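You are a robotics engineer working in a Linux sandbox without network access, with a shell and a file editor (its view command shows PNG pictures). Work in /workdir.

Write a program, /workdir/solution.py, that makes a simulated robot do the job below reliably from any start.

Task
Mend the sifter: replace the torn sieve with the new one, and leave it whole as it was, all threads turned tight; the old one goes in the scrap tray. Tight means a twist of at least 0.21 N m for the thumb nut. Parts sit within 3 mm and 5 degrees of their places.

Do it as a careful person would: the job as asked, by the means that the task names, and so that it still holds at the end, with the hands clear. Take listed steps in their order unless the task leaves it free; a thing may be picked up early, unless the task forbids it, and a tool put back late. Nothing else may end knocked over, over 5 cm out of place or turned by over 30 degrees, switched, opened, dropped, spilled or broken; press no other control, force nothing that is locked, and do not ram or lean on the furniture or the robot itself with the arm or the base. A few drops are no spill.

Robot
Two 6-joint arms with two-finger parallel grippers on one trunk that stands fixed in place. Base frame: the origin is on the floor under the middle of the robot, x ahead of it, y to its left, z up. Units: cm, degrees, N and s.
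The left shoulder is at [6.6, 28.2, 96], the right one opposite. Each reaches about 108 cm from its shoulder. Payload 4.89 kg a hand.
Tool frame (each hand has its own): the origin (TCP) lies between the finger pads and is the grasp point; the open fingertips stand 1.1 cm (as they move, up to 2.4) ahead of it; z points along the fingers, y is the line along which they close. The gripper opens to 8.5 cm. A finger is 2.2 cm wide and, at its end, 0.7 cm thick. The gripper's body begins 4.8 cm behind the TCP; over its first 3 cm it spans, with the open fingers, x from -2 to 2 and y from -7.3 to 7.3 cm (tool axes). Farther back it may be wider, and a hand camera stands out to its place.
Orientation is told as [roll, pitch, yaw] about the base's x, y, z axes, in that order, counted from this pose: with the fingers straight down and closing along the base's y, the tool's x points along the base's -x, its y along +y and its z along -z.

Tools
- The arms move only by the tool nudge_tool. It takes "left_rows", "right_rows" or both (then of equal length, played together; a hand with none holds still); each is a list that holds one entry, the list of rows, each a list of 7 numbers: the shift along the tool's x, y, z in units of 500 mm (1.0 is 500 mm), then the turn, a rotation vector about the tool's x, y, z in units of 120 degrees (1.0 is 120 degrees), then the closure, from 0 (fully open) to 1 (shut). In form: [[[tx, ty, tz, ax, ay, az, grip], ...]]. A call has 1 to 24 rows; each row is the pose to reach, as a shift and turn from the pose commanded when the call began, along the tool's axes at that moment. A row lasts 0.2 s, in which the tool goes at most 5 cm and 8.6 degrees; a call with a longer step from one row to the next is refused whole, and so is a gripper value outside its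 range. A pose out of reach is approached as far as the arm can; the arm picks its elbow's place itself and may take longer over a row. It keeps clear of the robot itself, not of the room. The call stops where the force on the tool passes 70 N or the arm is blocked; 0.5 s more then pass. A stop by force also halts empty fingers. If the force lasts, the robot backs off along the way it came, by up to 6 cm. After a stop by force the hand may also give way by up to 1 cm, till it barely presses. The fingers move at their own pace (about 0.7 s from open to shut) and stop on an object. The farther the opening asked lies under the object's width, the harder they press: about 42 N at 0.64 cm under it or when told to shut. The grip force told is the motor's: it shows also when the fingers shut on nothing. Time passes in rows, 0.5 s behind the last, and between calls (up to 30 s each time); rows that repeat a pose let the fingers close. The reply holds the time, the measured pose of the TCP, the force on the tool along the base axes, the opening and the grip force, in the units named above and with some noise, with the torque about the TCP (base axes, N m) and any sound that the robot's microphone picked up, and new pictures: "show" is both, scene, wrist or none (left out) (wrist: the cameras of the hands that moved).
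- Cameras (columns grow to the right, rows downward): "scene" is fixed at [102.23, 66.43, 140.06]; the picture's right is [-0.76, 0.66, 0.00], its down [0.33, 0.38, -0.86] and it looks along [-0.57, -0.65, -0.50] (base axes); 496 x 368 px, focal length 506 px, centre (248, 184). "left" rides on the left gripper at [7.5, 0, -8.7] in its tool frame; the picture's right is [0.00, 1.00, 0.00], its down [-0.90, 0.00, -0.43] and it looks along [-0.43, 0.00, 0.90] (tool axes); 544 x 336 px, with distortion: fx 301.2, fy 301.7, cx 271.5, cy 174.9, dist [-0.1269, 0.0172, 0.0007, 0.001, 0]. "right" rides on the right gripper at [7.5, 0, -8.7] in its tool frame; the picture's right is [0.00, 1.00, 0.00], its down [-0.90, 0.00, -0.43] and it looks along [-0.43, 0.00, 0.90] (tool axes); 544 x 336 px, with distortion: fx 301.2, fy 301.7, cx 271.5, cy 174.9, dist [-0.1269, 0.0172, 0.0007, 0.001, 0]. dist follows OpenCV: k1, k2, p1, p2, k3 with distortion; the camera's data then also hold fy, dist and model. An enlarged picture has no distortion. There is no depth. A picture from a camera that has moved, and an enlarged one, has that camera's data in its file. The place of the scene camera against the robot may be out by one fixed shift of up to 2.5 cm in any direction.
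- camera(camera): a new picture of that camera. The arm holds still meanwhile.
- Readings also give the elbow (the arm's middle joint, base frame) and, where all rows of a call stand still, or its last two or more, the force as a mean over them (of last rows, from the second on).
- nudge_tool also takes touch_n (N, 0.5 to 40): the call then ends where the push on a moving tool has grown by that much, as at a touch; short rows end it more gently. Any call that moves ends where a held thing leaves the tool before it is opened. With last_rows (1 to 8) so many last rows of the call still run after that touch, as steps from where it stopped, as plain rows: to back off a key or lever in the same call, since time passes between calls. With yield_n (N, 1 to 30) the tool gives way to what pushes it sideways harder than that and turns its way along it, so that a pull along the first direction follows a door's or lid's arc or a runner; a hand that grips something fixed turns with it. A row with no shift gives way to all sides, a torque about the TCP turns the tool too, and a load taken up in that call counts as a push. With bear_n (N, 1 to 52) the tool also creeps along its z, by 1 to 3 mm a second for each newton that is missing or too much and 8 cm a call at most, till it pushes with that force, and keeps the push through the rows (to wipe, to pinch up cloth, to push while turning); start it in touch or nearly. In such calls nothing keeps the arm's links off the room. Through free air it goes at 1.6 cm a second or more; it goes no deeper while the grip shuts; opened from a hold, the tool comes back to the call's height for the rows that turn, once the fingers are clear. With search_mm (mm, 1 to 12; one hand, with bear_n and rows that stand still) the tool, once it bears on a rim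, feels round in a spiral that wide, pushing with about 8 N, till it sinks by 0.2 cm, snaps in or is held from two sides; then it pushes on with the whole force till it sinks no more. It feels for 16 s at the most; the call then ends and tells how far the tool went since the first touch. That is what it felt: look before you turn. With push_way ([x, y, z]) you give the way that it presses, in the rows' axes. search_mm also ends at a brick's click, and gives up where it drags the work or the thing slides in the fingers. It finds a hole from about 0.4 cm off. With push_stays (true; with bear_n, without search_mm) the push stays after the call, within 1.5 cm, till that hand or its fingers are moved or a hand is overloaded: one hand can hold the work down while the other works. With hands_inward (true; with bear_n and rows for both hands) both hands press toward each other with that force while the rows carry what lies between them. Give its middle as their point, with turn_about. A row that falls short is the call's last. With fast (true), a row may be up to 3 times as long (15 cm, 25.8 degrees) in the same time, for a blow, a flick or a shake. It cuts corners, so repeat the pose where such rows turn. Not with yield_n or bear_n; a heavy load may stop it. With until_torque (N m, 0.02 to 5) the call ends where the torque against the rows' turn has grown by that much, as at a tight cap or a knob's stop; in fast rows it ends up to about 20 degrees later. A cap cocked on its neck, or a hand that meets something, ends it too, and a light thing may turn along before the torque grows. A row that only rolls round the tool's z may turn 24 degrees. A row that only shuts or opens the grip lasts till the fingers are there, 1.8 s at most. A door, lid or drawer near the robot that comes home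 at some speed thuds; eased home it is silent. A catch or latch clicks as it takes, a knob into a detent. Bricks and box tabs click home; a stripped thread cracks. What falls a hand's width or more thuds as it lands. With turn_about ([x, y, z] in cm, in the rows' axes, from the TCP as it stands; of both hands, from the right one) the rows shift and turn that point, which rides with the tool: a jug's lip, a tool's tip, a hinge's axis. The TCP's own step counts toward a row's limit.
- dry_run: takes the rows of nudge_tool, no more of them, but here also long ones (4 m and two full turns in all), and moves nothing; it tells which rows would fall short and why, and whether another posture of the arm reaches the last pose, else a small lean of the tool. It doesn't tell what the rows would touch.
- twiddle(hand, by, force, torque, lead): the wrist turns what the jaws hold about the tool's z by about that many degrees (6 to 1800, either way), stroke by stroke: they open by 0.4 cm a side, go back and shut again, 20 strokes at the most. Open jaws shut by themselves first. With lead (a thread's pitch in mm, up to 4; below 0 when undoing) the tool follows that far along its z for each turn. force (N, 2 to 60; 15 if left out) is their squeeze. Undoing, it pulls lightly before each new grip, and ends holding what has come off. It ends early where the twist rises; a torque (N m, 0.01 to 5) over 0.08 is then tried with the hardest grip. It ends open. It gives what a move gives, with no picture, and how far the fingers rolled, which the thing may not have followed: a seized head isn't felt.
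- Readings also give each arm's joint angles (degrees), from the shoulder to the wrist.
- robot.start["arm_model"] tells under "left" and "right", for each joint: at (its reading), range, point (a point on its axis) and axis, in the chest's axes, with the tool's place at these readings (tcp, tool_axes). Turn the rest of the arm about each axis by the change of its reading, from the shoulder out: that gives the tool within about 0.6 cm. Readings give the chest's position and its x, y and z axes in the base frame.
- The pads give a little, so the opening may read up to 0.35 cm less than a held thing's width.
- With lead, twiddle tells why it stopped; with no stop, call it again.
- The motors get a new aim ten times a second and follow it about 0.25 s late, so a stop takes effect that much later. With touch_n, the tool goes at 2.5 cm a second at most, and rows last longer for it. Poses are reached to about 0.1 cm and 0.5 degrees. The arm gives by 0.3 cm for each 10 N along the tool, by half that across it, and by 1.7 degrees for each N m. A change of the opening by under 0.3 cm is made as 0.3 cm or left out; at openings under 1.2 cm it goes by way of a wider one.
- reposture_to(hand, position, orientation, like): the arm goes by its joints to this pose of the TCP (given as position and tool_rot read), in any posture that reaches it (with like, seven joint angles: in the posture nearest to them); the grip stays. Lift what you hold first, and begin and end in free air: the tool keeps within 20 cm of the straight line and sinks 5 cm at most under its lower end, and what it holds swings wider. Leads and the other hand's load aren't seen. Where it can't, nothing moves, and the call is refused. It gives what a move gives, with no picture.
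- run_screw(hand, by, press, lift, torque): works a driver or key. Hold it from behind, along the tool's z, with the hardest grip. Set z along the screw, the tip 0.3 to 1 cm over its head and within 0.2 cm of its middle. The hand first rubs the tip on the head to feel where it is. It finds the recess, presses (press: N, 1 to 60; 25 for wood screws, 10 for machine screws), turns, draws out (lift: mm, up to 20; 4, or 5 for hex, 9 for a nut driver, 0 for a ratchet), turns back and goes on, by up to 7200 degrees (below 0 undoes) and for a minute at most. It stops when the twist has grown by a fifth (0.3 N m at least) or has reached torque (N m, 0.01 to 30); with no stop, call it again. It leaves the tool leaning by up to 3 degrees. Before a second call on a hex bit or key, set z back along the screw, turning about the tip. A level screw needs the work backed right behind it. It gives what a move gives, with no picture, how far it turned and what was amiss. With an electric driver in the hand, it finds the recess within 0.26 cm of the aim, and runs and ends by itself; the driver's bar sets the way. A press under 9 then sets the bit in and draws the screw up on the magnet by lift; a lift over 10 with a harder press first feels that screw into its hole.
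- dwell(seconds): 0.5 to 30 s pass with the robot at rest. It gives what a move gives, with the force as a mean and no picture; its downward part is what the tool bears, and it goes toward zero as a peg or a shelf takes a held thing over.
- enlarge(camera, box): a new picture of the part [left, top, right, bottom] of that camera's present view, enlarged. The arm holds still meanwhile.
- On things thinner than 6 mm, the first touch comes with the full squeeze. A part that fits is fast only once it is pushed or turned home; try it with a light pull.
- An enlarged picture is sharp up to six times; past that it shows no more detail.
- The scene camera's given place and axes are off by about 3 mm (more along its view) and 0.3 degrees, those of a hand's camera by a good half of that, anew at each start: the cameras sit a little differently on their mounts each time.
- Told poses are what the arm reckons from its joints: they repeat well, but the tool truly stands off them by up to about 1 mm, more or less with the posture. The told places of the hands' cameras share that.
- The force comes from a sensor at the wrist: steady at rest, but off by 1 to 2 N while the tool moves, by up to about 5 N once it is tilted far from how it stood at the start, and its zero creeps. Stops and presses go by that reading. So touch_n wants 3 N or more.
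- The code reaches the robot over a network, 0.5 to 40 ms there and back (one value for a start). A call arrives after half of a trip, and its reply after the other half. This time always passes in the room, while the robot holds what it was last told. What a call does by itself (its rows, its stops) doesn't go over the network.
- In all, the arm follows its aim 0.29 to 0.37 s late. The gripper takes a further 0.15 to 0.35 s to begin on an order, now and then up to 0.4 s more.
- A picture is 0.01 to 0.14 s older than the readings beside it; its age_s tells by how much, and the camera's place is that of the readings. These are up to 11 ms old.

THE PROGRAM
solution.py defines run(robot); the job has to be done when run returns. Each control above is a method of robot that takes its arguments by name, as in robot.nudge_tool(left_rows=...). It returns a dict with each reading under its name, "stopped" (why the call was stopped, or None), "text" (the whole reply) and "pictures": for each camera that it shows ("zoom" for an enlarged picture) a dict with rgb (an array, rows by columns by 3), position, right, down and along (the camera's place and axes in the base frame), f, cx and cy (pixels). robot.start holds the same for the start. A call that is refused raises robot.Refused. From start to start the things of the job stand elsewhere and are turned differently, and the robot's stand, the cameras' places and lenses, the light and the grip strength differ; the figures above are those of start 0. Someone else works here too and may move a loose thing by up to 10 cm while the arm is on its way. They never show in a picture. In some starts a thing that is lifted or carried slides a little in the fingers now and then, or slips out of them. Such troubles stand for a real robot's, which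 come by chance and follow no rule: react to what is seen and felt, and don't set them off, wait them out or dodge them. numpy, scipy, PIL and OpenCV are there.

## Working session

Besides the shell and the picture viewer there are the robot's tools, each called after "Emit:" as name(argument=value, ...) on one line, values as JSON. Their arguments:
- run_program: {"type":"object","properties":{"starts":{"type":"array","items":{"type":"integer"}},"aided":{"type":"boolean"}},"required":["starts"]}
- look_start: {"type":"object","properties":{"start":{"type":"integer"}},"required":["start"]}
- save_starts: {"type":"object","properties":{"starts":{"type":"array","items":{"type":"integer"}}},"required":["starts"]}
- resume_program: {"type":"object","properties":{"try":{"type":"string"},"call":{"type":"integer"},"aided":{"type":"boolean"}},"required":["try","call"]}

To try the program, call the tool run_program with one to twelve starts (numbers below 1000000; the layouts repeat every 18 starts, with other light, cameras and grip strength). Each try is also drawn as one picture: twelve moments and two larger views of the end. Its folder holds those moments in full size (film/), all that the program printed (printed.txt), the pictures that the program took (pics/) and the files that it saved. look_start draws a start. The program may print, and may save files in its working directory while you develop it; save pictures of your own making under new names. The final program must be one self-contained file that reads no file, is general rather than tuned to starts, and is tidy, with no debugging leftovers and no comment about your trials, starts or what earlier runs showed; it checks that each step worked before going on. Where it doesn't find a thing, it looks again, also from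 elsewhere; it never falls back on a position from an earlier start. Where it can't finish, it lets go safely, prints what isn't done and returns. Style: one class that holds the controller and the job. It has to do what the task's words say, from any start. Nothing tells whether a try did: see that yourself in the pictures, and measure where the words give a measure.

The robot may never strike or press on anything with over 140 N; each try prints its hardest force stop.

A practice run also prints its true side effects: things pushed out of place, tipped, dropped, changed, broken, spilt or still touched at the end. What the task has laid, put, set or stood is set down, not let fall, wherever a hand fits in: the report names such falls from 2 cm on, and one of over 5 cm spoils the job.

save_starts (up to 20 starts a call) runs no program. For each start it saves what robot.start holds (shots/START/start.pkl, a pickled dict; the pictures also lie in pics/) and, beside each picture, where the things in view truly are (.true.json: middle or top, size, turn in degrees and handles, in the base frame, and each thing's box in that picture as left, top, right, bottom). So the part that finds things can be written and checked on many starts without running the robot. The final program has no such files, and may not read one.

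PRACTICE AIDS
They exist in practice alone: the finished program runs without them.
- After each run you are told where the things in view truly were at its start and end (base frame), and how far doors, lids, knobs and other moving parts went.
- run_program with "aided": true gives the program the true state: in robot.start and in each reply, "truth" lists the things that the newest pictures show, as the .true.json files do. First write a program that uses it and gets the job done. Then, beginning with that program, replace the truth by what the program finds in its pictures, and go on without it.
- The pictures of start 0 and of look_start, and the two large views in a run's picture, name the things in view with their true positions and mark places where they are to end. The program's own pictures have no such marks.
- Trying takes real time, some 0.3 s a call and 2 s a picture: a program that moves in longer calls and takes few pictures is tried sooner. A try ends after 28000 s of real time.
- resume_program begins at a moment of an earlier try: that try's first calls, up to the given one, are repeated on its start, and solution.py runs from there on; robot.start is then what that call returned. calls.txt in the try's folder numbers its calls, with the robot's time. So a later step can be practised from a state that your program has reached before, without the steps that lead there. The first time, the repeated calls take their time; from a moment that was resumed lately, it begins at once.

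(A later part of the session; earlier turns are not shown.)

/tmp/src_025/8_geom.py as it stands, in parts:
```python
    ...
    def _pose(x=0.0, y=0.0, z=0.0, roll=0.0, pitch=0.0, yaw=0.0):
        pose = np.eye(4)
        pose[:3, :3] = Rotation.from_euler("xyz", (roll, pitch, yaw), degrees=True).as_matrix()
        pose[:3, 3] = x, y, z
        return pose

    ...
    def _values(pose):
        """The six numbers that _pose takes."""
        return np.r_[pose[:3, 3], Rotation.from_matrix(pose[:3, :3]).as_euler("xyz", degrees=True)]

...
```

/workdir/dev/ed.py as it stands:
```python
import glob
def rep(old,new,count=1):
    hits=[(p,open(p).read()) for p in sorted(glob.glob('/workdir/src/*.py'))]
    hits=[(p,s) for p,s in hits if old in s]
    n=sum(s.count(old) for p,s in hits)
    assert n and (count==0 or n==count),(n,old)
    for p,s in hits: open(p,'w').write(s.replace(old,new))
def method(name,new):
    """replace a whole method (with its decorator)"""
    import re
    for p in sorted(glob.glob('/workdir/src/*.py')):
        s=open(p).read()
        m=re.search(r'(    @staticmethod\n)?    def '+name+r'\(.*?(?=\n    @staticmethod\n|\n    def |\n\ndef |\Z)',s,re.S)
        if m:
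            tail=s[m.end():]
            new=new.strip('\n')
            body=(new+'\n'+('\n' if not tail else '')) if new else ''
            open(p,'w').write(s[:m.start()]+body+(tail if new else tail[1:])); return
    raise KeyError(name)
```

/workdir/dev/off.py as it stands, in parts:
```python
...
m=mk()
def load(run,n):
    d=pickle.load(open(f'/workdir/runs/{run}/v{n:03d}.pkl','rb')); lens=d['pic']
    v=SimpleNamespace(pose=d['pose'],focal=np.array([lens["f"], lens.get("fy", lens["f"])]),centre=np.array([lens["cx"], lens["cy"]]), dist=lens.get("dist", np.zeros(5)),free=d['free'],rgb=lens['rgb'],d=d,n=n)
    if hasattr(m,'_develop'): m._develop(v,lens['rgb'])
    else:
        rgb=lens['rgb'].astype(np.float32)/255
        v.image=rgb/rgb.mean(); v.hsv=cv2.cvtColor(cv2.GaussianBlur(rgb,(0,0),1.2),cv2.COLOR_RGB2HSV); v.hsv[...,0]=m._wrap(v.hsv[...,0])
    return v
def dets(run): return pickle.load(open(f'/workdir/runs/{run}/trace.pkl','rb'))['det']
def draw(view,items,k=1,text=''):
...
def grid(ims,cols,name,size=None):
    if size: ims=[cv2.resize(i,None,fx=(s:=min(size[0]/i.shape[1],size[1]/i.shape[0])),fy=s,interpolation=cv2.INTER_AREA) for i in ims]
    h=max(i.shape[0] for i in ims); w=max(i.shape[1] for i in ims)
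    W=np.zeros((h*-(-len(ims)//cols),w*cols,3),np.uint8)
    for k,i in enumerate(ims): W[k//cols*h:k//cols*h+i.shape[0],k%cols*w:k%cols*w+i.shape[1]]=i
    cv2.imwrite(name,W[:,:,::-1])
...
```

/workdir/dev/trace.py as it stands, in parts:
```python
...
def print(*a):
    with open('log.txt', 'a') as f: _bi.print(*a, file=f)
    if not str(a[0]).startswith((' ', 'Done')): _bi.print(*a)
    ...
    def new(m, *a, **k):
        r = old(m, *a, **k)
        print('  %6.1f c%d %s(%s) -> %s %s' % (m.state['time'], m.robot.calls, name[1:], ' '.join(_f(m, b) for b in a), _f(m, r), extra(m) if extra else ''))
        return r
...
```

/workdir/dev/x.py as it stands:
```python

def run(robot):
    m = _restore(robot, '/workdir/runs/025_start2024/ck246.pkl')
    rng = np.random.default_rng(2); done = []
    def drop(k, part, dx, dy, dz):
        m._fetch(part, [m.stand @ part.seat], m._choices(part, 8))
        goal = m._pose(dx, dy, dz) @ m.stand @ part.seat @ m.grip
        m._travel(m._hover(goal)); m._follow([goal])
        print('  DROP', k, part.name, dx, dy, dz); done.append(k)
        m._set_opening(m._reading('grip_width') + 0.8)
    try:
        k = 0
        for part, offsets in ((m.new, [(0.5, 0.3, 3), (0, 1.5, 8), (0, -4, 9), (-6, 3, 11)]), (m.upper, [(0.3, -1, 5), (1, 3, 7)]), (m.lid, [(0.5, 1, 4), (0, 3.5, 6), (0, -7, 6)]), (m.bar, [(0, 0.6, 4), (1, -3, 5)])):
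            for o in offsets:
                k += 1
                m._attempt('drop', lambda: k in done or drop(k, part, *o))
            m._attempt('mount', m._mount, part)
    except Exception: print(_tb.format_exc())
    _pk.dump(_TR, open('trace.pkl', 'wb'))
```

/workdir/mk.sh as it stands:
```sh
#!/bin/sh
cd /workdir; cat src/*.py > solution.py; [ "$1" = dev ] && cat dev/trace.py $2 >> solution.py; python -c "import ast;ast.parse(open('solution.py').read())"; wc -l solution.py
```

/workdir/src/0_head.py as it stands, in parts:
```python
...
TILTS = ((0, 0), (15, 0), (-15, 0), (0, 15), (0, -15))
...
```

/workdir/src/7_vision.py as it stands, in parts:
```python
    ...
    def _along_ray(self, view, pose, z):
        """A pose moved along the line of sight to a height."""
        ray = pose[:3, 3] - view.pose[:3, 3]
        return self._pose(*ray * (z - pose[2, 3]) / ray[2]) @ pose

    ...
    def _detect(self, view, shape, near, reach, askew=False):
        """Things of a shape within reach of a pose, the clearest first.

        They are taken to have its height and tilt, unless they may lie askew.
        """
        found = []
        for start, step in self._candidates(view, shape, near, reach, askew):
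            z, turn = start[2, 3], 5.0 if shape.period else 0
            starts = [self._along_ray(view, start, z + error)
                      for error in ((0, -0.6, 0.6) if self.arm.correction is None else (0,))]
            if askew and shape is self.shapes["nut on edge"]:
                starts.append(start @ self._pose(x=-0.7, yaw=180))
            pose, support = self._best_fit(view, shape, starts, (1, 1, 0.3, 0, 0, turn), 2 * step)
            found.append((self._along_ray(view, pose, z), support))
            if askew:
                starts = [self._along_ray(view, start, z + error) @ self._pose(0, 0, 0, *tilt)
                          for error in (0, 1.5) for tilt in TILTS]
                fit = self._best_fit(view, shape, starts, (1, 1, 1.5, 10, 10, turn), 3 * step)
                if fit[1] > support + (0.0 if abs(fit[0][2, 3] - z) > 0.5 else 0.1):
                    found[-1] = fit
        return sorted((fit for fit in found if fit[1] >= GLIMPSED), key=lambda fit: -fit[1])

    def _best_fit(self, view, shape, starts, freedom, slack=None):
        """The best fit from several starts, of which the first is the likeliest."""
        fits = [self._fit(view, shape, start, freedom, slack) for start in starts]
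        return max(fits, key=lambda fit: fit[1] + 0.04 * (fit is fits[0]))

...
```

```bash
cd /workdir && cat runs/030_start2024/log.txt | grep -v "> ()" | sed 's/0\.0 0\.0 //g' | cut -c1-230 | sed -n '7,30p'; grep FOUND runs/030_start2024/log.txt; cat dev/show.py; cat dev/off.py | head -40
```

```text
  DROP 1 new sieve 0.5 0.3 3
Trying again to drop: the new sieve has slipped out of the fingers
   465.4 c261 detect(view2 sieve <76.89 11.00 79.90|0.0> 28.66 True) -> ((<83.93 33.89 79.90|0.0>,0.88),(<79.95 -4.99 79.64|-1.5 -1.6 -0.0>,0.80),(<64.92 16.53 79.90|0.0>,0.58)) 
   465.4 c261 detect(view2 sieve <64.58 15.02 88.10|1.7> 10 True) -> ((<64.30 14.48 89.30|21.5 -3.2 0.8>,0.72)) 
   469.2 c263 detect(view3 sieve <64.30 14.48 89.30|0.8> 2.00 True) -> ((<64.48 14.98 89.30|0.8>,0.57)) 
   474.1 c265 detect(view4 sieve <64.30 14.48 89.30|0.8> 2.00 True) -> ((<64.64 14.77 88.78|2.5 -13.5 0.8>,0.71)) 
   484.7 c270 detect(view6 sieve <64.92 16.53 79.90|0.0> 2.00 True) -> ((<65.00 15.09 81.85|1.3 19.9 0.0>,0.59)) 
   486.4 c272 detect(view7 sieve <67.21 14.63 82.52|0.3> 2.00 True) -> ((<65.25 14.82 84.64|0.1 -15.1 0.3>,0.55)) 
   496.4 c276 detect(view9 sieve <54.70 27.36 79.90|0.0> 34.19 True) -> ((<84.05 33.85 79.90|0.0>,0.89),(<62.70 16.15 82.22|4.1 -23.7 0.0>,0.65),(<64.95 15.62 83.51|-1.5 -22.3 -0.0>,0.60)) 
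   496.4 c276 detect(view9 sieve <64.58 15.02 88.10|1.7> 10 True) -> ((<64.55 14.81 89.42|-0.2 -15.9 1.7>,0.79)) 
   513.7 c283 detect(view12 sieve <85.00 11.27 79.90|0.0> 34.21 True) -> ((<84.19 34.14 79.38|1.2 -0.7 -0.0>,0.91),(<80.01 -4.99 79.26|-2.4 -0.9 0.0>,0.87),(<66.22 16.02 83.35|-1.5 19.4 0.0>,0.59)) 
   513.7 c283 detect(view12 sieve <64.58 15.02 88.10|1.7> 10 True) -> ((<64.47 14.97 89.10|-5.6 -3.5 1.7>,0.71)) 
   518.8 c285 detect(view13 sieve <57.49 39.95 79.90|0.0> 35 True) -> ((<83.78 33.87 79.90|0.0>,0.87)) 
   522.2 c287 detect(view14 sieve <78.63 50.13 79.90|0.0> 35 True) -> ((<83.86 34.09 79.90|0.0>,0.93),(<67.52 45.22 78.27|-0.6 5.3 0.0>,0.69)) 
   522.2 c287 detect(view14 sieve <64.58 15.02 88.10|1.7> 10 True) -> ((<64.14 16.36 89.60|-0.7 -13.9 1.7>,0.77)) 
   525.9 c289 detect(view15 sieve <90.92 30.18 79.90|0.0> 32.90 True) -> ((<84.08 34.01 79.90|0.0>,0.92),(<64.96 11.32 80.77|-27.1 -0.0 0.0>,0.73),(<65.19 13.80 81.86|-4.7 -4.7 -0.0>,0.64)) 
   525.9 c289 detect(view15 sieve <64.58 15.02 88.10|1.7> 10 True) -> ((<64.64 14.72 88.10|1.7>,0.78)) 
   556.6 c304 detect(view22 sieve <75.57 22.30 79.90|0.0> 35 True) -> ((<79.90 -4.91 79.90|0.0>,0.91),(<83.88 33.90 79.90|0.0>,0.88),(<65.84 14.34 80.61|8.3 3.7 1.0>,0.69)) 
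   556.6 c304 detect(view22 sieve <64.58 15.02 88.10|1.7> 10 True) -> ((<64.64 14.97 88.10|1.7>,0.71)) 
   570.3 c310 detect(view25 sieve <61.63 8.28 79.90|0.0> 35 True) -> ((<79.88 -4.77 79.90|0.0>,0.88),(<67.53 16.18 80.77|5.3 10.4 -0.0>,0.71),(<72.78 16.91 79.90|0.0>,0.71)) 
   570.3 c310 detect(view25 sieve <64.58 15.02 88.10|1.7> 10 True) -> ((<63.74 14.71 89.55|-0.9 -13.2 1.7>,0.87),(<61.56 14.29 89.46|19.9 2.3 2.3>,0.59)) 
   608.4 c329 detect(view34 sieve <80.74 0.22 79.90|0.0> 32.92 True) -> ((<80.03 -4.92 79.24|-0.9 -3.0 -0.0>,0.86),(<84.06 33.79 79.90|0.0>,0.84),(<64.73 17.04 80.99|2.9 5.2 0.0>,0.57)) 
   608.4 c329 detect(view34 sieve <64.58 15.02 88.10|1.7> 10 True) -> ((<64.48 14.94 88.40|0.9 -14.2 1.7>,0.85)) 
   621.6 c336 detect(view37 sieve <90.87 -30.00 79.90|0.0> 32.75 True) -> ((<80.17 -4.59 78.99|2.8 -1.6 -0.0>,0.69)) 
  NOTFOUND new sieve sieve <65.31 10.49 91.68|-0.2 -0.2 1.8> views 2-46 94s new(65.0 15.0 86.5 y-175 t13)
"""show.py run:n,n ... : logged views with a fresh fit"""
from off import *
ims=[]
for a in sys.argv[1:]:
    run,sel=a.split(':'); D={}
    for d in dets(run): D.setdefault(d[0],d)
    G={v.n:(v,sh,p) for v,sh,p in gauges(run)}
    for n in map(int,sel.split(',')):
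        v=load(run,n); m.arm=SimpleNamespace(correction=np.eye(4) if v.d['cal'] else None)
        if n in D:
            _,sh,near,reach,r=D[n]; s=m.shapes[sh]; ns['GLIMPSED']=.3; r=m._detect(v,s,near,reach)[:1 if reach<3 else 3]; it=[(s,p,q) for p,q in r] or [(s,near,0)]
        else:
            _,sh,p=G[n]; s=m.shapes[sh]; it=[(s,*m._fit(v,s,p,(0.3, 0.1, 0.3, 1.5, 4.0, 1.0)))]
        ims.append(draw(v,it,1,f'{run[-3:]} {n} {sh}'))
grid(ims,3,'pics/a1.png',(600,450))
import sys,pickle,json,time,numpy as np,cv2,glob,os
sys.path.insert(0,'dev')
from types import SimpleNamespace
ns={}; exec(compile(''.join(open(p).read() for p in sorted(glob.glob('/workdir/src/*.py'))),'sol','exec'),ns)
M=ns['SifterMender']
def mk():
    m=M.__new__(M); m.shapes=m._make_shapes(); return m
m=mk()
def load(run,n):
    d=pickle.load(open(f'/workdir/runs/{run}/v{n:03d}.pkl','rb')); lens=d['pic']
    v=SimpleNamespace(pose=d['pose'],focal=np.array([lens["f"], lens.get("fy", lens["f"])]),centre=np.array([lens["cx"], lens["cy"]]), dist=lens.get("dist", np.zeros(5)),free=d['free'],rgb=lens['rgb'],d=d,n=n)
    if hasattr(m,'_develop'): m._develop(v,lens['rgb'])
    else:
        rgb=lens['rgb'].astype(np.float32)/255
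        v.image=rgb/rgb.mean(); v.hsv=cv2.cvtColor(cv2.GaussianBlur(rgb,(0,0),1.2),cv2.COLOR_RGB2HSV); v.hsv[...,0]=m._wrap(v.hsv[...,0])
    return v
def dets(run): return pickle.load(open(f'/workdir/runs/{run}/trace.pkl','rb'))['det']
def draw(view,items,k=1,text=''):
    im=view.rgb.copy(); im[view.free==0]=im[view.free==0]*.6+np.array([0,0,90])
    im=cv2.resize(im,None,fx=k,fy=k,interpolation=cv2.INTER_CUBIC)
    for shape,pose,q in items:
        px,n,sh=m._outline(view,shape,pose)
        for p in px[sh]: cv2.circle(im,tuple(np.int32((p+.5)*k*16-8)),20,(0,255,0) if q>.7 else (255,0,255),-1,cv2.LINE_AA,4)
        c=m._project(view,pose[:3,3]); cv2.putText(im,'%.2f'%q,tuple(np.int32(c*k)+[8,0]),0,.6,(0,255,255),2)
    cv2.putText(im,text,(5,18),0,.6,(255,255,0),2)
    return im
def grid(ims,cols,name,size=None):
    if size: ims=[cv2.resize(i,None,fx=(s:=min(size[0]/i.shape[1],size[1]/i.shape[0])),fy=s,interpolation=cv2.INTER_AREA) for i in ims]
    h=max(i.shape[0] for i in ims); w=max(i.shape[1] for i in ims)
    W=np.zeros((h*-(-len(ims)//cols),w*cols,3),np.uint8)
    for k,i in enumerate(ims): W[k//cols*h:k//cols*h+i.shape[0],k%cols*w:k%cols*w+i.shape[1]]=i
    cv2.imwrite(name,W[:,:,::-1])
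def gauges(run):
    used={d[0] for d in dets(run)}
    for f in sorted(glob.glob(f'/workdir/runs/{run}/v*.pkl')):
        n=int(f[-7:-4])
        if n not in used:
            v=load(run,n); d=v.d
            if d['held']: yield v,{'cla':'bar','lid':'lid','tor':'torn sieve','upp':'sieve','new':'sieve'}.get(d['held'][:3],'nut'),d['hand']@np.linalg.inv(d['grip'])
```

```bash
cd /workdir && cat > dev/ask.py <<'E'
"""ask.py run:n,n : logged views with the logged askew fits"""
from off import *
ims=[]
for a in sys.argv[1:]:
    run,sel=a.split(':'); D=dets(run)
    for n in map(int,sel.split(',')):
        v=load(run,n); it=[(m.shapes[d[1]],p,q) for d in D if d[0]==n for p,q in d[4][:2]]
        ims.append(draw(v,it,1,f'{run[:3]} {n}'))
grid(ims,3,'pics/a1.png',(600,450))
E
python dev/ask.py 030_start2024:2,3,4,9,25,34
```

```text
(no output)
```

View /workdir/pics/a1.png

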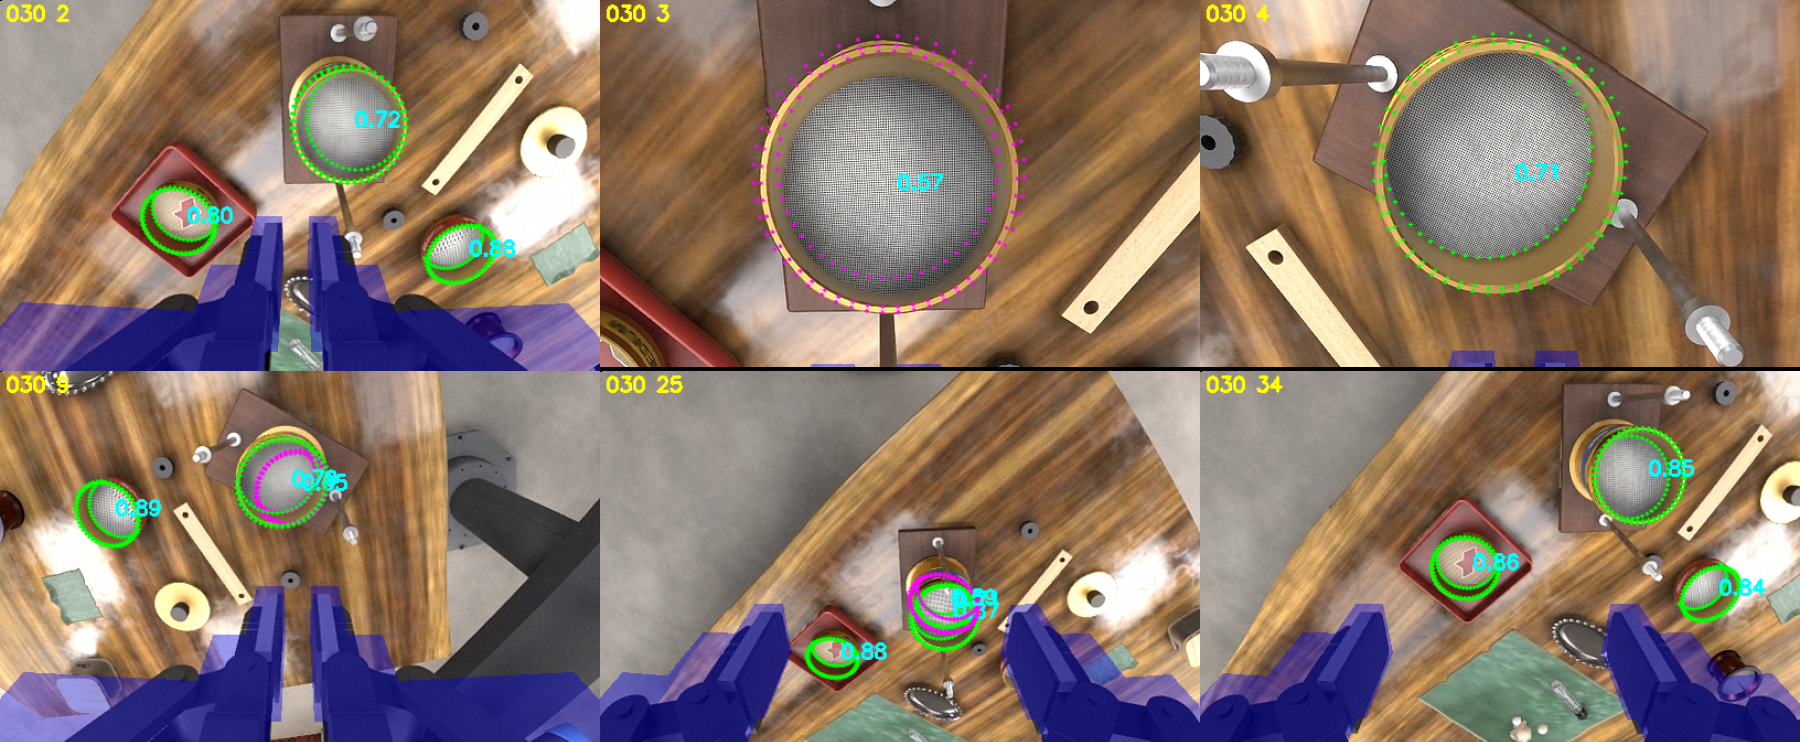

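```bash
cd /workdir && python - <<'E'
import sys; sys.path.insert(0,'dev')
from ed import *
rep('''            if askew:
                starts = [self._along_ray(view, start, z + error) @ self._pose(0, 0, 0, *tilt)
                          for error in (0, 1.5) for tilt in TILTS]
                fit = self._best_fit(view, shape, starts, (1, 1, 1.5, 10, 10, turn), 3 * step)
''','''            if askew:
                fit = start, 0.0
                for spread in (1.0, 0.6, 0.4, 0.25)[:4 if reach < 3 else 1]:
                    starts = [self._along_ray(view, fit[0], fit[0][2, 3] + 1.3 * spread * rise)
                              @ self._pose(0, 0, 0, *np.multiply(tilt, spread))
                              for rise in (0, 1, -1) for tilt in TILTS]
                    fit = self._best_fit(view, shape, starts, (1, 1, 1.5, 10, 10, turn),
                                         3 * step * spread)
''')
E
cat > dev/reask.py <<'E'
"""reask.py run[:n,n] : redo the askew close-up detections"""
from off import *
import re
m.table_room=np.ones((180,120),np.float32); m.arm=SimpleNamespace(correction=np.eye(4))
f=lambda p,q:'<%.2f %.2f %.2f|%.0f %.0f %.0f>%.2f'%(*m._values(p),q)
for a in sys.argv[1:]:
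    run,_,sel=a.partition(':')
    for n,sh,near,reach,r in dets(run):
        if reach!=2.0 or sel and str(n) not in sel.split(','): continue
        v=load(run,n); t=time.time(); new=m._detect(v,m.shapes[sh],near,reach,True)
        tr=[(x['name'][:5],x['centre'],x['tilt']) for x in v.d['truth'] if 'centre' in x and np.hypot(*(np.array(x['centre'])-near[:3,3])[:2])<3 and abs(x['centre'][2]-near[2,3])<4]
        if r or new: print(n,sh[:6],f(*r[0]) if r else '-','=>',f(*new[0]) if new else '-','%.1fs'%(time.time()-t),tr[-1:])
E
python dev/reask.py 030_start2024 024_start1082:3,17,23,36,57,58,83,55,56 022_start1082
```

```text
3 sieve <64.48 14.98 89.30|0 0 1>0.57 => <64.53 14.99 88.41|1 -13 1>0.99 0.7s [('new s', [65.0, 15.0, 86.5], 13)]
4 sieve <64.64 14.77 88.78|2 -13 1>0.71 => <64.55 15.00 88.41|1 -13 1>0.95 0.7s [('new s', [65.0, 15.0, 86.5], 13)]
5 sieve - => <64.63 15.37 80.56|-4 30 0>0.57 1.3s [('blue ', [64.7, 15.0, 82.9], 0)]
6 sieve <65.00 15.09 81.85|1 20 0>0.59 => <65.26 15.18 82.84|-2 18 0>0.60 0.6s [('blue ', [64.7, 15.0, 82.9], 0)]
7 sieve <65.25 14.82 84.64|0 -15 0>0.55 => <65.15 14.61 84.05|5 -9 0>0.59 0.6s [('new s', [65.0, 15.0, 86.5], 13)]
8 sieve - => <65.39 16.49 86.75|-29 9 -3>0.62 1.9s [('new s', [65.0, 15.0, 86.5], 13)]
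10 sieve - => <65.10 15.04 82.61|0 26 -0>0.57 1.8s [('blue ', [64.7, 15.0, 82.9], 0)]
18 sieve - => <64.53 15.55 80.71|-2 22 -0>0.64 0.8s [('blue ', [64.7, 15.0, 82.9], 0)]
30 sieve - => <64.54 15.02 88.41|1 -13 1>0.94 0.8s []
31 sieve - => <64.47 15.03 87.31|2 14 3>0.66 0.7s []
40 sieve <80.13 -4.88 79.90|0 0 0>0.98 => <80.13 -4.88 79.90|0 0 0>0.98 1.5s [('scrap', [79.9, -5.0, 77.5], 0)]
41 sieve <79.88 -4.66 79.90|0 0 0>0.99 => <79.88 -4.66 79.90|0 0 0>0.99 2.5s [('scrap', [79.9, -5.0, 77.5], 0)]
3 nut <84.56 28.44 77.60|0 0 0>0.99 => <84.56 28.44 77.60|0 0 0>0.99 0.6s [('thumb', [84.5, 28.5, 76.8], 180)]
3 nut on <84.02 29.19 81.69|41 -2 -140>0.56 => <84.04 29.14 82.10|42 0 -138>0.61 1.9s [('thumb', [84.5, 28.5, 76.8], 180)]
3 upturn <84.51 28.45 77.60|0 0 0>0.99 => <84.51 28.45 77.60|0 0 0>0.99 0.6s [('thumb', [84.5, 28.5, 76.8], 180)]
17 nut <81.53 31.72 77.60|0 0 0>0.94 => <81.53 31.72 77.60|0 0 0>0.94 1.5s [('thumb', [81.5, 31.8, 76.8], 0)]
17 nut on <81.64 31.69 78.93|1 -13 140>0.66 => - 4.1s [('thumb', [81.5, 31.8, 76.8], 0)]
17 upturn <81.56 31.70 77.55|-10 -11 0>0.63 => <81.57 31.69 77.50|-10 -11 0>0.62 1.1s [('thumb', [81.5, 31.8, 76.8], 0)]
23 nut <77.01 40.24 77.60|0 0 0>1.00 => <77.01 40.24 77.60|0 0 0>1.00 0.6s [('thumb', [77.0, 40.3, 76.8], 0)]
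23 nut on <76.66 40.92 79.06|-16 18 74>0.59 => <76.84 39.99 78.98|0 0 -122>0.56 2.6s [('thumb', [77.0, 40.3, 76.8], 0)]
23 upturn <77.09 40.34 77.33|12 -14 0>0.62 => <77.13 40.38 77.20|13 -13 0>0.58 0.6s [('thumb', [77.0, 40.3, 76.8], 0)]
36 nut <73.34 33.41 77.60|0 0 0>1.00 => <73.34 33.41 77.60|0 0 0>1.00 0.5s [('thumb', [73.3, 33.5, 76.8], 180)]
36 upturn <73.33 33.37 77.60|0 0 0>1.00 => <73.33 33.37 77.60|0 0 0>1.00 0.5s [('thumb', [73.3, 33.5, 76.8], 180)]
55 nut <85.38 24.84 77.60|0 0 0>0.96 => <85.38 24.84 77.60|0 0 0>0.96 0.6s [('thumb', [85.4, 24.9, 76.8], 0)]
55 nut on <85.38 24.68 78.83|-0 -13 83>0.63 => <85.40 24.66 78.80|0 -13 84>0.63 1.4s [('thumb', [85.4, 24.9, 76.8], 0)]
55 upturn <85.38 24.85 77.67|-13 -2 0>0.64 => <85.38 24.85 77.67|-13 -2 0>0.64 0.6s [('thumb', [85.4, 24.9, 76.8], 0)]
56 nut <85.39 24.84 77.60|0 0 0>0.94 => <85.39 24.84 77.60|0 0 0>0.94 0.5s [('thumb', [85.4, 24.9, 76.8], 0)]
56 nut on <85.50 25.04 78.93|0 -17 -119>0.69 => <85.32 25.13 78.88|8 -17 -115>0.62 2.0s [('thumb', [85.4, 24.9, 76.8], 0)]
57 nut on <72.75 40.10 79.44|17 -2 -59>0.75 => <73.06 41.16 78.98|0 0 121>0.83 1.3s [('thumb', [73.2, 40.6, 77.5], 90)]
58 nut on <73.27 40.49 78.98|0 0 -59>0.73 => <72.90 41.09 78.98|0 0 122>0.86 1.6s [('thumb', [73.2, 40.6, 77.5], 90)]
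83 nut on <72.87 41.08 78.98|0 0 122>0.88 => <72.87 41.08 78.98|0 0 122>0.88 2.8s [('thumb', [73.2, 40.6, 77.5], 90)]
3 nut on <85.29 27.69 78.35|-6 -20 160>0.63 => <84.41 26.87 78.52|18 44 -87>0.86 3.8s [('thumb', [84.9, 25.9, 76.8], 0)]
4 nut - => <84.73 28.51 82.08|-38 2 -1>0.58 1.9s [('thumb', [84.9, 25.9, 76.8], 0)]
4 nut on <84.71 28.14 79.55|1 -12 -83>0.68 => <84.57 28.10 79.88|6 -14 -83>0.69 3.7s [('thumb', [84.9, 25.9, 76.8], 0)]
4 upturn <84.70 28.96 78.37|-48 -1 0>0.93 => <84.71 28.94 78.66|-50 -1 0>0.93 1.4s [('thumb', [84.9, 25.9, 76.8], 0)]
```

```bash
cd /workdir && ./mk.sh dev dev/x.py
```

```text
1411 solution.py
```

Emit:
resume_program(try="025_start2024", call=246, aided=true)

```text
start 2024: the program ran to its end; ended at 645 s after 96 calls; force stops 0; side effects: none; picture: runs/031_start2024/film.png
truly, at the start (base frame, cm): sifter stand middle [64.7, 14.8, 86.0], turned 3.0 degrees; sieve pan middle [64.7, 14.8, 79.7], turned 3.0 degrees; blue sieve middle [64.7, 14.8, 82.9], turned 3.0 degrees; new sieve middle [42.6, 26.3, 77.9], turned -178.0 degrees; red sieve middle [64.7, 14.8, 89.3], turned 3.0 degrees; sieve lid middle [64.7, 14.8, 92.2], turned 3.0 degrees; clamp bar middle [64.7, 14.8, 94.4], turned 3.0 degrees; thumb nut middle [56.7, 14.3, 95.9], turned 3.0 degrees; thumb nut middle [72.6, 15.2, 95.9], turned 3.0 degrees; torn sieve middle [64.7, 14.8, 86.1], turned 3.0 degrees; scrap tray top [79.9, -5.0, 76.4], turned -45.0 degrees
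truly, at the end (base frame, cm): sifter stand middle [64.7, 14.9, 86.0], turned 3.0 degrees; sieve pan middle [64.7, 15.0, 79.7], turned 3.0 degrees; blue sieve middle [64.7, 15.0, 82.9], turned 3.0 degrees; new sieve middle [64.5, 15.4, 86.8], turned -166.0 degrees; red sieve middle [84.2, 34.0, 77.9], turned 21.0 degrees; sieve lid middle [68.0, 45.0, 77.5], turned 21.0 degrees; clamp bar middle [67.2, 32.9, 76.7], turned -30.0 degrees; thumb nut middle [80.0, 24.0, 76.8], turned 89.0 degrees; thumb nut middle [54.9, 30.0, 76.8], turned 85.0 degrees; torn sieve middle [79.9, -4.9, 78.3], turned -14.0 degrees; scrap tray top [79.9, -5.0, 76.4], turned -45.0 degrees; scrap tray middle [79.9, -5.0, 77.5], turned -45.0 degrees
Trying again to drop: the new sieve has slipped out of the fingers
Trying again to drop: the new sieve has slipped out of the fingers
Traceback (most recent call last):
  File "solution.py", line 1408, in run
    m._attempt('drop', lambda: k in done or drop(k, part, *o))
    ~~~~~~~~~~^^^^^^^^^^^^^^^^^^^^^^^^^^^^^^^^^^^^^^^^^^^^^^^^
  File "solution.py", line 1358, in _attempt
    return _oa(m, title, *a)
  File "solution.py", line 129, in _attempt
    self._search(thing)
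    ~~~~~~~~~~~~^^^^^^^
  File "solution.py", line 1385, in _search
    try: _os(m, t)
         ~~~^^^^^^
  File "solution.py", line 524, in _search
    raise RuntimeError(f"the {thing.name} is nowhere to be seen")
RuntimeError: the new sieve is nowhere to be seen
```

```bash
cd /workdir && grep "FOUND\|DROP\|tip_over\|NOTE\|Trying\|set_down\|GAUGE\|lower" runs/031_start2024/log.txt | sed 's/0\.0 0\.0 //g' | cut -c1-190 | grep -v "thud\|slipped" | head -90
```

```text
   448.5 c250 lower(<42.48 21.51 80.45|0.0>) -> -0.01 <42.44 21.49 80.44|0.0 -0.1 0.1> F[-0.8, 0.5, -0.7] T0.01 w2.49/0
   450.0 GAUGE new sieve <-0.03 -0.07 -0.01|-0.1 -0.2 -0.0> q0.88/0.88 w0.45 v1 bias<-0.02 -0.01 0.02|-0.3 -0.2 0.0>
  DROP 1 new sieve 0.5 0.3 3
  FOUND new sieve sieve <64.53 14.98 88.39|-0.1 -16.3 1.7> views 2-3 6s new(65.1 15.0 86.5 y-177 t16)
   478.8 c267 lower(<64.48 10.14 88.92|-0.1 -16.3 1.7>) -> 0.06 <64.42 10.15 88.98|0.3 -16.4 1.6> F[-1.2, 0.6, -0.8] T-0.01 w2.49/0
   480.3 GAUGE new sieve <-0.01 -0.06 0.05|-0.2 -0.0 -0.0> q0.88/0.88 w0.45 v5 
  DROP 2 new sieve 0 1.5 8
  NOTFOUND new sieve sieve <64.74 11.72 96.57|-0.1 0.3 2.1> views 6-36 89s new(64.5 15.4 86.8 y-166 t48)
```

```bash
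cd /workdir && cat runs/031_start2024/log.txt | grep -v "> ()" | sed 's/0\.0 0\.0 //g' | cut -c1-200 | sed -n '/DROP 2/,$p' | head -12; python dev/ask.py 031_start2024:6,7,8,9,10,11
```

```text
  DROP 2 new sieve 0 1.5 8
Trying again to drop: the new sieve has slipped out of the fingers
   492.9 c278 detect(view6 sieve <76.56 12.44 79.90|0.0> 28.66 True) -> ((<84.66 34.46 78.86|1.5 -1.1 0.0>,0.88),(<80.27 -5.25 79.10|-0.4 -2.4 -0.7>,0.87)) 
   499.1 c280 detect(view7 sieve <54.37 28.21 79.90|0.0> 34.24 True) -> ((<84.11 33.91 79.90|0.0>,0.85),(<64.42 14.42 83.96|10.5 9.6 2.6>,0.63),(<63.23 17.38 81.16|-16.6 -4.7 1.3>,0.59)) 
   499.1 c280 detect(view7 sieve <64.58 15.02 88.10|1.7> 10 True) -> ((<64.68 14.90 88.86|0.9 -3.7 1.7>,0.63)) 
   502.5 c282 detect(view8 sieve <64.68 14.90 88.86|1.7> 2.00 True) -> ((<64.89 15.06 88.47|0.8 16.0 1.7>,0.64)) 
   537.2 c296 detect(view14 sieve <55.71 -5.83 79.90|0.0> 34.26 True) -> ((<80.02 -5.14 78.96|-2.9 -2.2 0.0>,0.88),(<64.53 14.36 81.19|-1.3 -3.4 -0.0>,0.57)) 
   537.2 c296 detect(view14 sieve <64.58 15.02 88.10|1.7> 10 True) -> ((<64.52 14.85 87.22|16.5 2.1 2.3>,0.67)) 
   543.1 c298 detect(view15 sieve <57.55 40.14 79.90|0.0> 35 True) -> ((<83.76 33.90 79.90|0.0>,0.86)) 
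   546.8 c300 detect(view16 sieve <78.50 50.42 79.90|0.0> 35 True) -> ((<83.35 34.36 80.77|0.0 0.2 -0.0>,0.91),(<67.52 45.22 78.20|-1.2 6.6 0.0>,0.70)) 
   550.5 c302 detect(view17 sieve <91.01 30.25 79.90|0.0> 32.97 True) -> ((<84.07 34.01 79.90|0.0>,0.88),(<104.01 46.63 80.02|4.3 8.4 0.0>,0.60),(<94.23 17.09 78.50|4.8 21.0 -0.0>,0.58)) 
   576.3 c313 detect(view22 sieve <75.64 22.22 79.90|0.0> 35 True) -> ((<83.89 33.87 79.90|0.0>,0.90),(<79.92 -4.93 79.90|0.0>,0.87)) 
```

View /workdir/pics/a1.png

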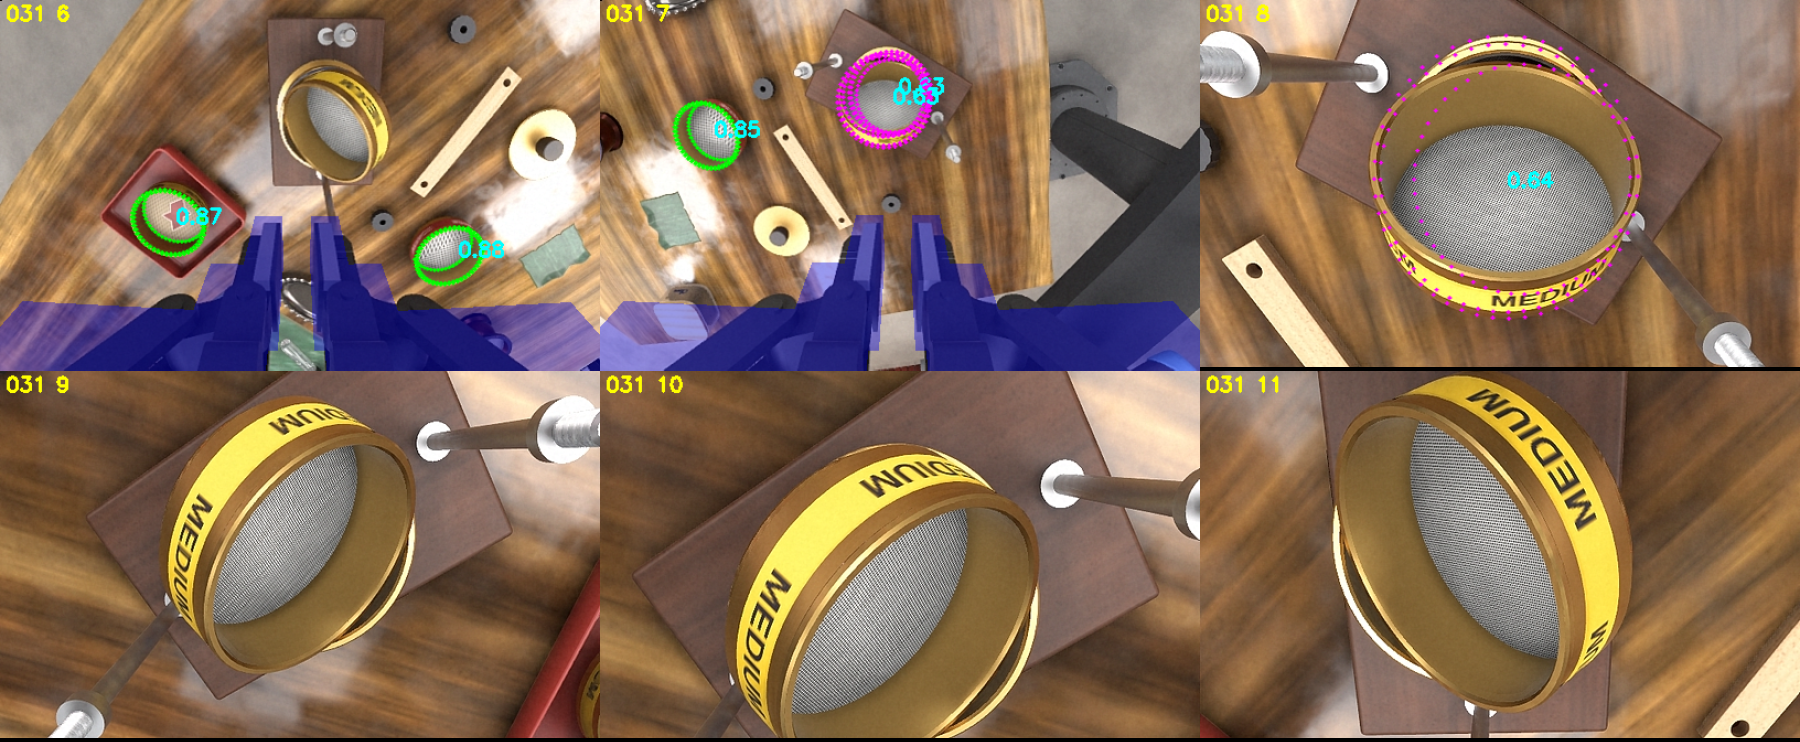

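```bash
cd /workdir && for f in $(grep -l "slipped" runs/01[2-9]*/log.txt runs/020*/log.txt runs/01[2-4]*/printed.txt 2>/dev/null); do echo "== $f"; grep -B5 -A3 "slipped" $f | sed 's/0\.0 0\.0 //g' | cut -c1-210 | head -12; done
```

```text
== runs/015_start109/log.txt
   157.7 c83 turn(first nut <0.00 0.00 1.20|0.0> 320.00) -> False <78.64 14.55 98.72|-0.1 -0.1 149.2> F[0.3, -0.7, -0.5] T0.0 w2.92/17
   162.0 c86 is_caught(-0.26) -> False <78.63 14.53 99.10|-0.2 -0.1 149.1> F[0.3, -0.2, -0.9] T0.0 w2.92/16
   164.7 c88 lift() -> None <78.63 14.52 100.52|-0.2 -0.1 149.1> F[0.2, -0.2, -1.4] T-0.01 w2.92/17
   168.5 GAUGE first nut <-0.09 -0.05 0.14|-0.1 0.5 -0.0> q1.00/1.00 w2.92
      c92 NOTE ['stopped in row 4 (left hand): the held thing left the tool; the commanded pose is now the measured one']
Trying again to unscrew the first nut: the first nut has slipped out of the fingers
   175.5 c95 detect(view21 nut <73.85 39.02 77.60|159.8> 16) -> ((<77.68 37.82 77.60|159.8>,1.00)) 
   178.0 c97 detect(view22 nut <77.68 37.82 77.60|159.8> 1.50) -> ((<77.64 37.77 77.60|159.8>,0.96)) 
   178.0 c97 search(first nut) -> None 
--
Done: put on the upper sieve
   648.5 c350 detect(view72 lid <64.02 38.08 79.00|80.0> 1.50) -> ((<64.02 38.11 79.00|80.0>,0.88)) 
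== runs/015_start115/log.txt
  2116.4 c1251 detect(view173 nut <88.00 34.05 77.60|160.0> 1.50) -> ((<88.00 34.07 77.60|160.0>,1.00)) 
  2120.9 c1253 lower(<88.00 34.07 78.80|160.0>) -> -0.02 <88.05 34.02 78.78|-0.3 0.3 159.8> F[-1.6, 0.1, 2.7] T0.02 w4.61/0
  2122.6 c1254 close_on(second nut 2.60) -> None <88.05 34.02 78.77|-0.3 0.3 159.8> F[-1.6, 0.5, 3.0] T0.02 w2.95/19
  2126.8 c1257 lift() -> None <88.02 34.03 83.87|-0.3 0.3 159.8> F[-1.5, 0.8, 1.8] T0.02 w2.95/18
      c1258 NOTE ['stopped in row 5 (left hand): the held thing left the tool; the commanded pose is now the measured one']
Trying again to screw the second nut tight: the second nut has slipped out of the fingers
  2130.2 c1260 detect(view174 nut <85.15 29.20 77.60|157.7> 16) -> ((<83.44 42.72 77.60|157.7>,0.97)) 
  2133.0 c1262 detect(view175 nut <83.44 42.72 77.60|157.7> 1.50) -> ((<83.45 42.72 77.60|157.7>,1.00)) 
  2133.0 c1262 search(second nut) -> None 
--
  2184.5 c1288 detect(view184 rod in bar <81.53 18.60 96.00|71.6> 1.50) -> ((<81.68 18.47 96.00|71.6>,0.71)) 
  2184.5 c1288 set_stand(<79.10 10.94 0.00|71.1>) -> None 
== runs/015_start125/log.txt
  1497.7 c807 turn(first nut <0.00 0.00 1.20|0.0> 320.00) -> False <77.90 11.63 98.73|0.2 0.0 146.4> F[-0.5, -1.6, -0.6] T0.02 w2.92/17
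  1502.3 c810 is_caught(0.31) -> False <77.89 11.63 99.14|0.1 0.0 146.2> F[-0.3, 0.6, -0.8] T0.03 w2.92/17
  1505.0 c812 lift() -> None <77.90 11.63 100.52|0.1 0.0 146.2> F[-0.3, 0.4, -0.6] T0.01 w2.92/17
  1505.0 c812 reserve(first nut (left)) -> None 
      c813 NOTE ['heard: thud', 'stopped in row 12 (left hand): the held thing left the tool; the commanded pose is now the measured one']
Trying again to screw the first nut tight: the first nut has slipped out of the fingers
  1510.2 c815 detect(view133 nut <66.98 22.98 77.60|160.1> 16) -> ((<68.91 21.27 77.60|160.1>,1.00)) 
  1512.8 c817 detect(view134 nut <68.91 21.27 77.60|160.1> 1.50) -> ((<68.86 21.27 77.60|160.1>,1.00)) 
  1512.8 c817 search(first nut) -> None 
== runs/020_start1084/log.txt
  CK 244 put on the new sieve
   448.1 c246 detect(view50 sieve <40.12 21.92 79.90|0.0> 1.50) -> ((<40.29 22.20 79.90|0.0>,0.86)) 
   451.7 c248 lower(<40.29 17.35 80.45|0.0>) -> -0.01 <40.25 17.36 80.44|-0.0 -0.1 -0.1> F[0.4, -0.3, 1.4] T0.0 w2.48/0
   453.3 c249 close_on(new sieve 0.00) -> None <40.26 17.36 80.45|-0.0 0.2 0.3> F[-0.1, 0.3, -0.2] T0.03 w0.43/35
      c251 NOTE ['heard: thud', 'stopped in row 6 (left hand): the held thing left the tool; the commanded pose is now the measured one']
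Trying again to put on the new sieve: the new sieve has slipped out of the fingers
   458.4 c253 detect(view51 sieve <40.22 17.37 79.90|0.3> 16) -> ((<40.86 19.56 79.90|0.3>,0.89)) 
   460.9 c255 detect(view52 sieve <40.86 19.56 79.90|0.3> 1.50) -> ((<40.88 19.63 79.90|0.3>,0.98)) 
   460.9 c255 search(new sieve) -> None 
== runs/020_start1085/log.txt
   587.3 c329 detect(view77 sieve <64.95 9.42 91.30|-31.0> 1.50) -> () 
   588.9 c331 detect(view78 sieve <64.95 9.42 79.90|-31.0> 16) -> () 
   597.6 c334 detect(view79 sieve <64.95 9.42 79.90|-31.0> 16) -> () 
   602.7 c336 detect(view80 sieve <64.95 9.42 79.90|-31.0> 16) -> () 
      c337 NOTE ['heard: thud']
Trying again to put on the lid: the lid has slipped out of the fingers
   608.5 c339 detect(view81 lid <40.08 39.95 79.00|0.0> 16) -> () 
   613.3 c341 detect(view82 lid <40.08 39.95 79.00|0.0> 16) -> () 
   621.9 c344 detect(view83 lid <40.08 39.95 79.00|0.0> 16) -> () 
--
   671.0 c373 detect(view94 sieve <62.75 4.50 79.90|-30.9> 1.50) -> () 
   680.3 c376 detect(view95 sieve <62.75 4.50 79.90|-30.9> 1.50) -> () 
```

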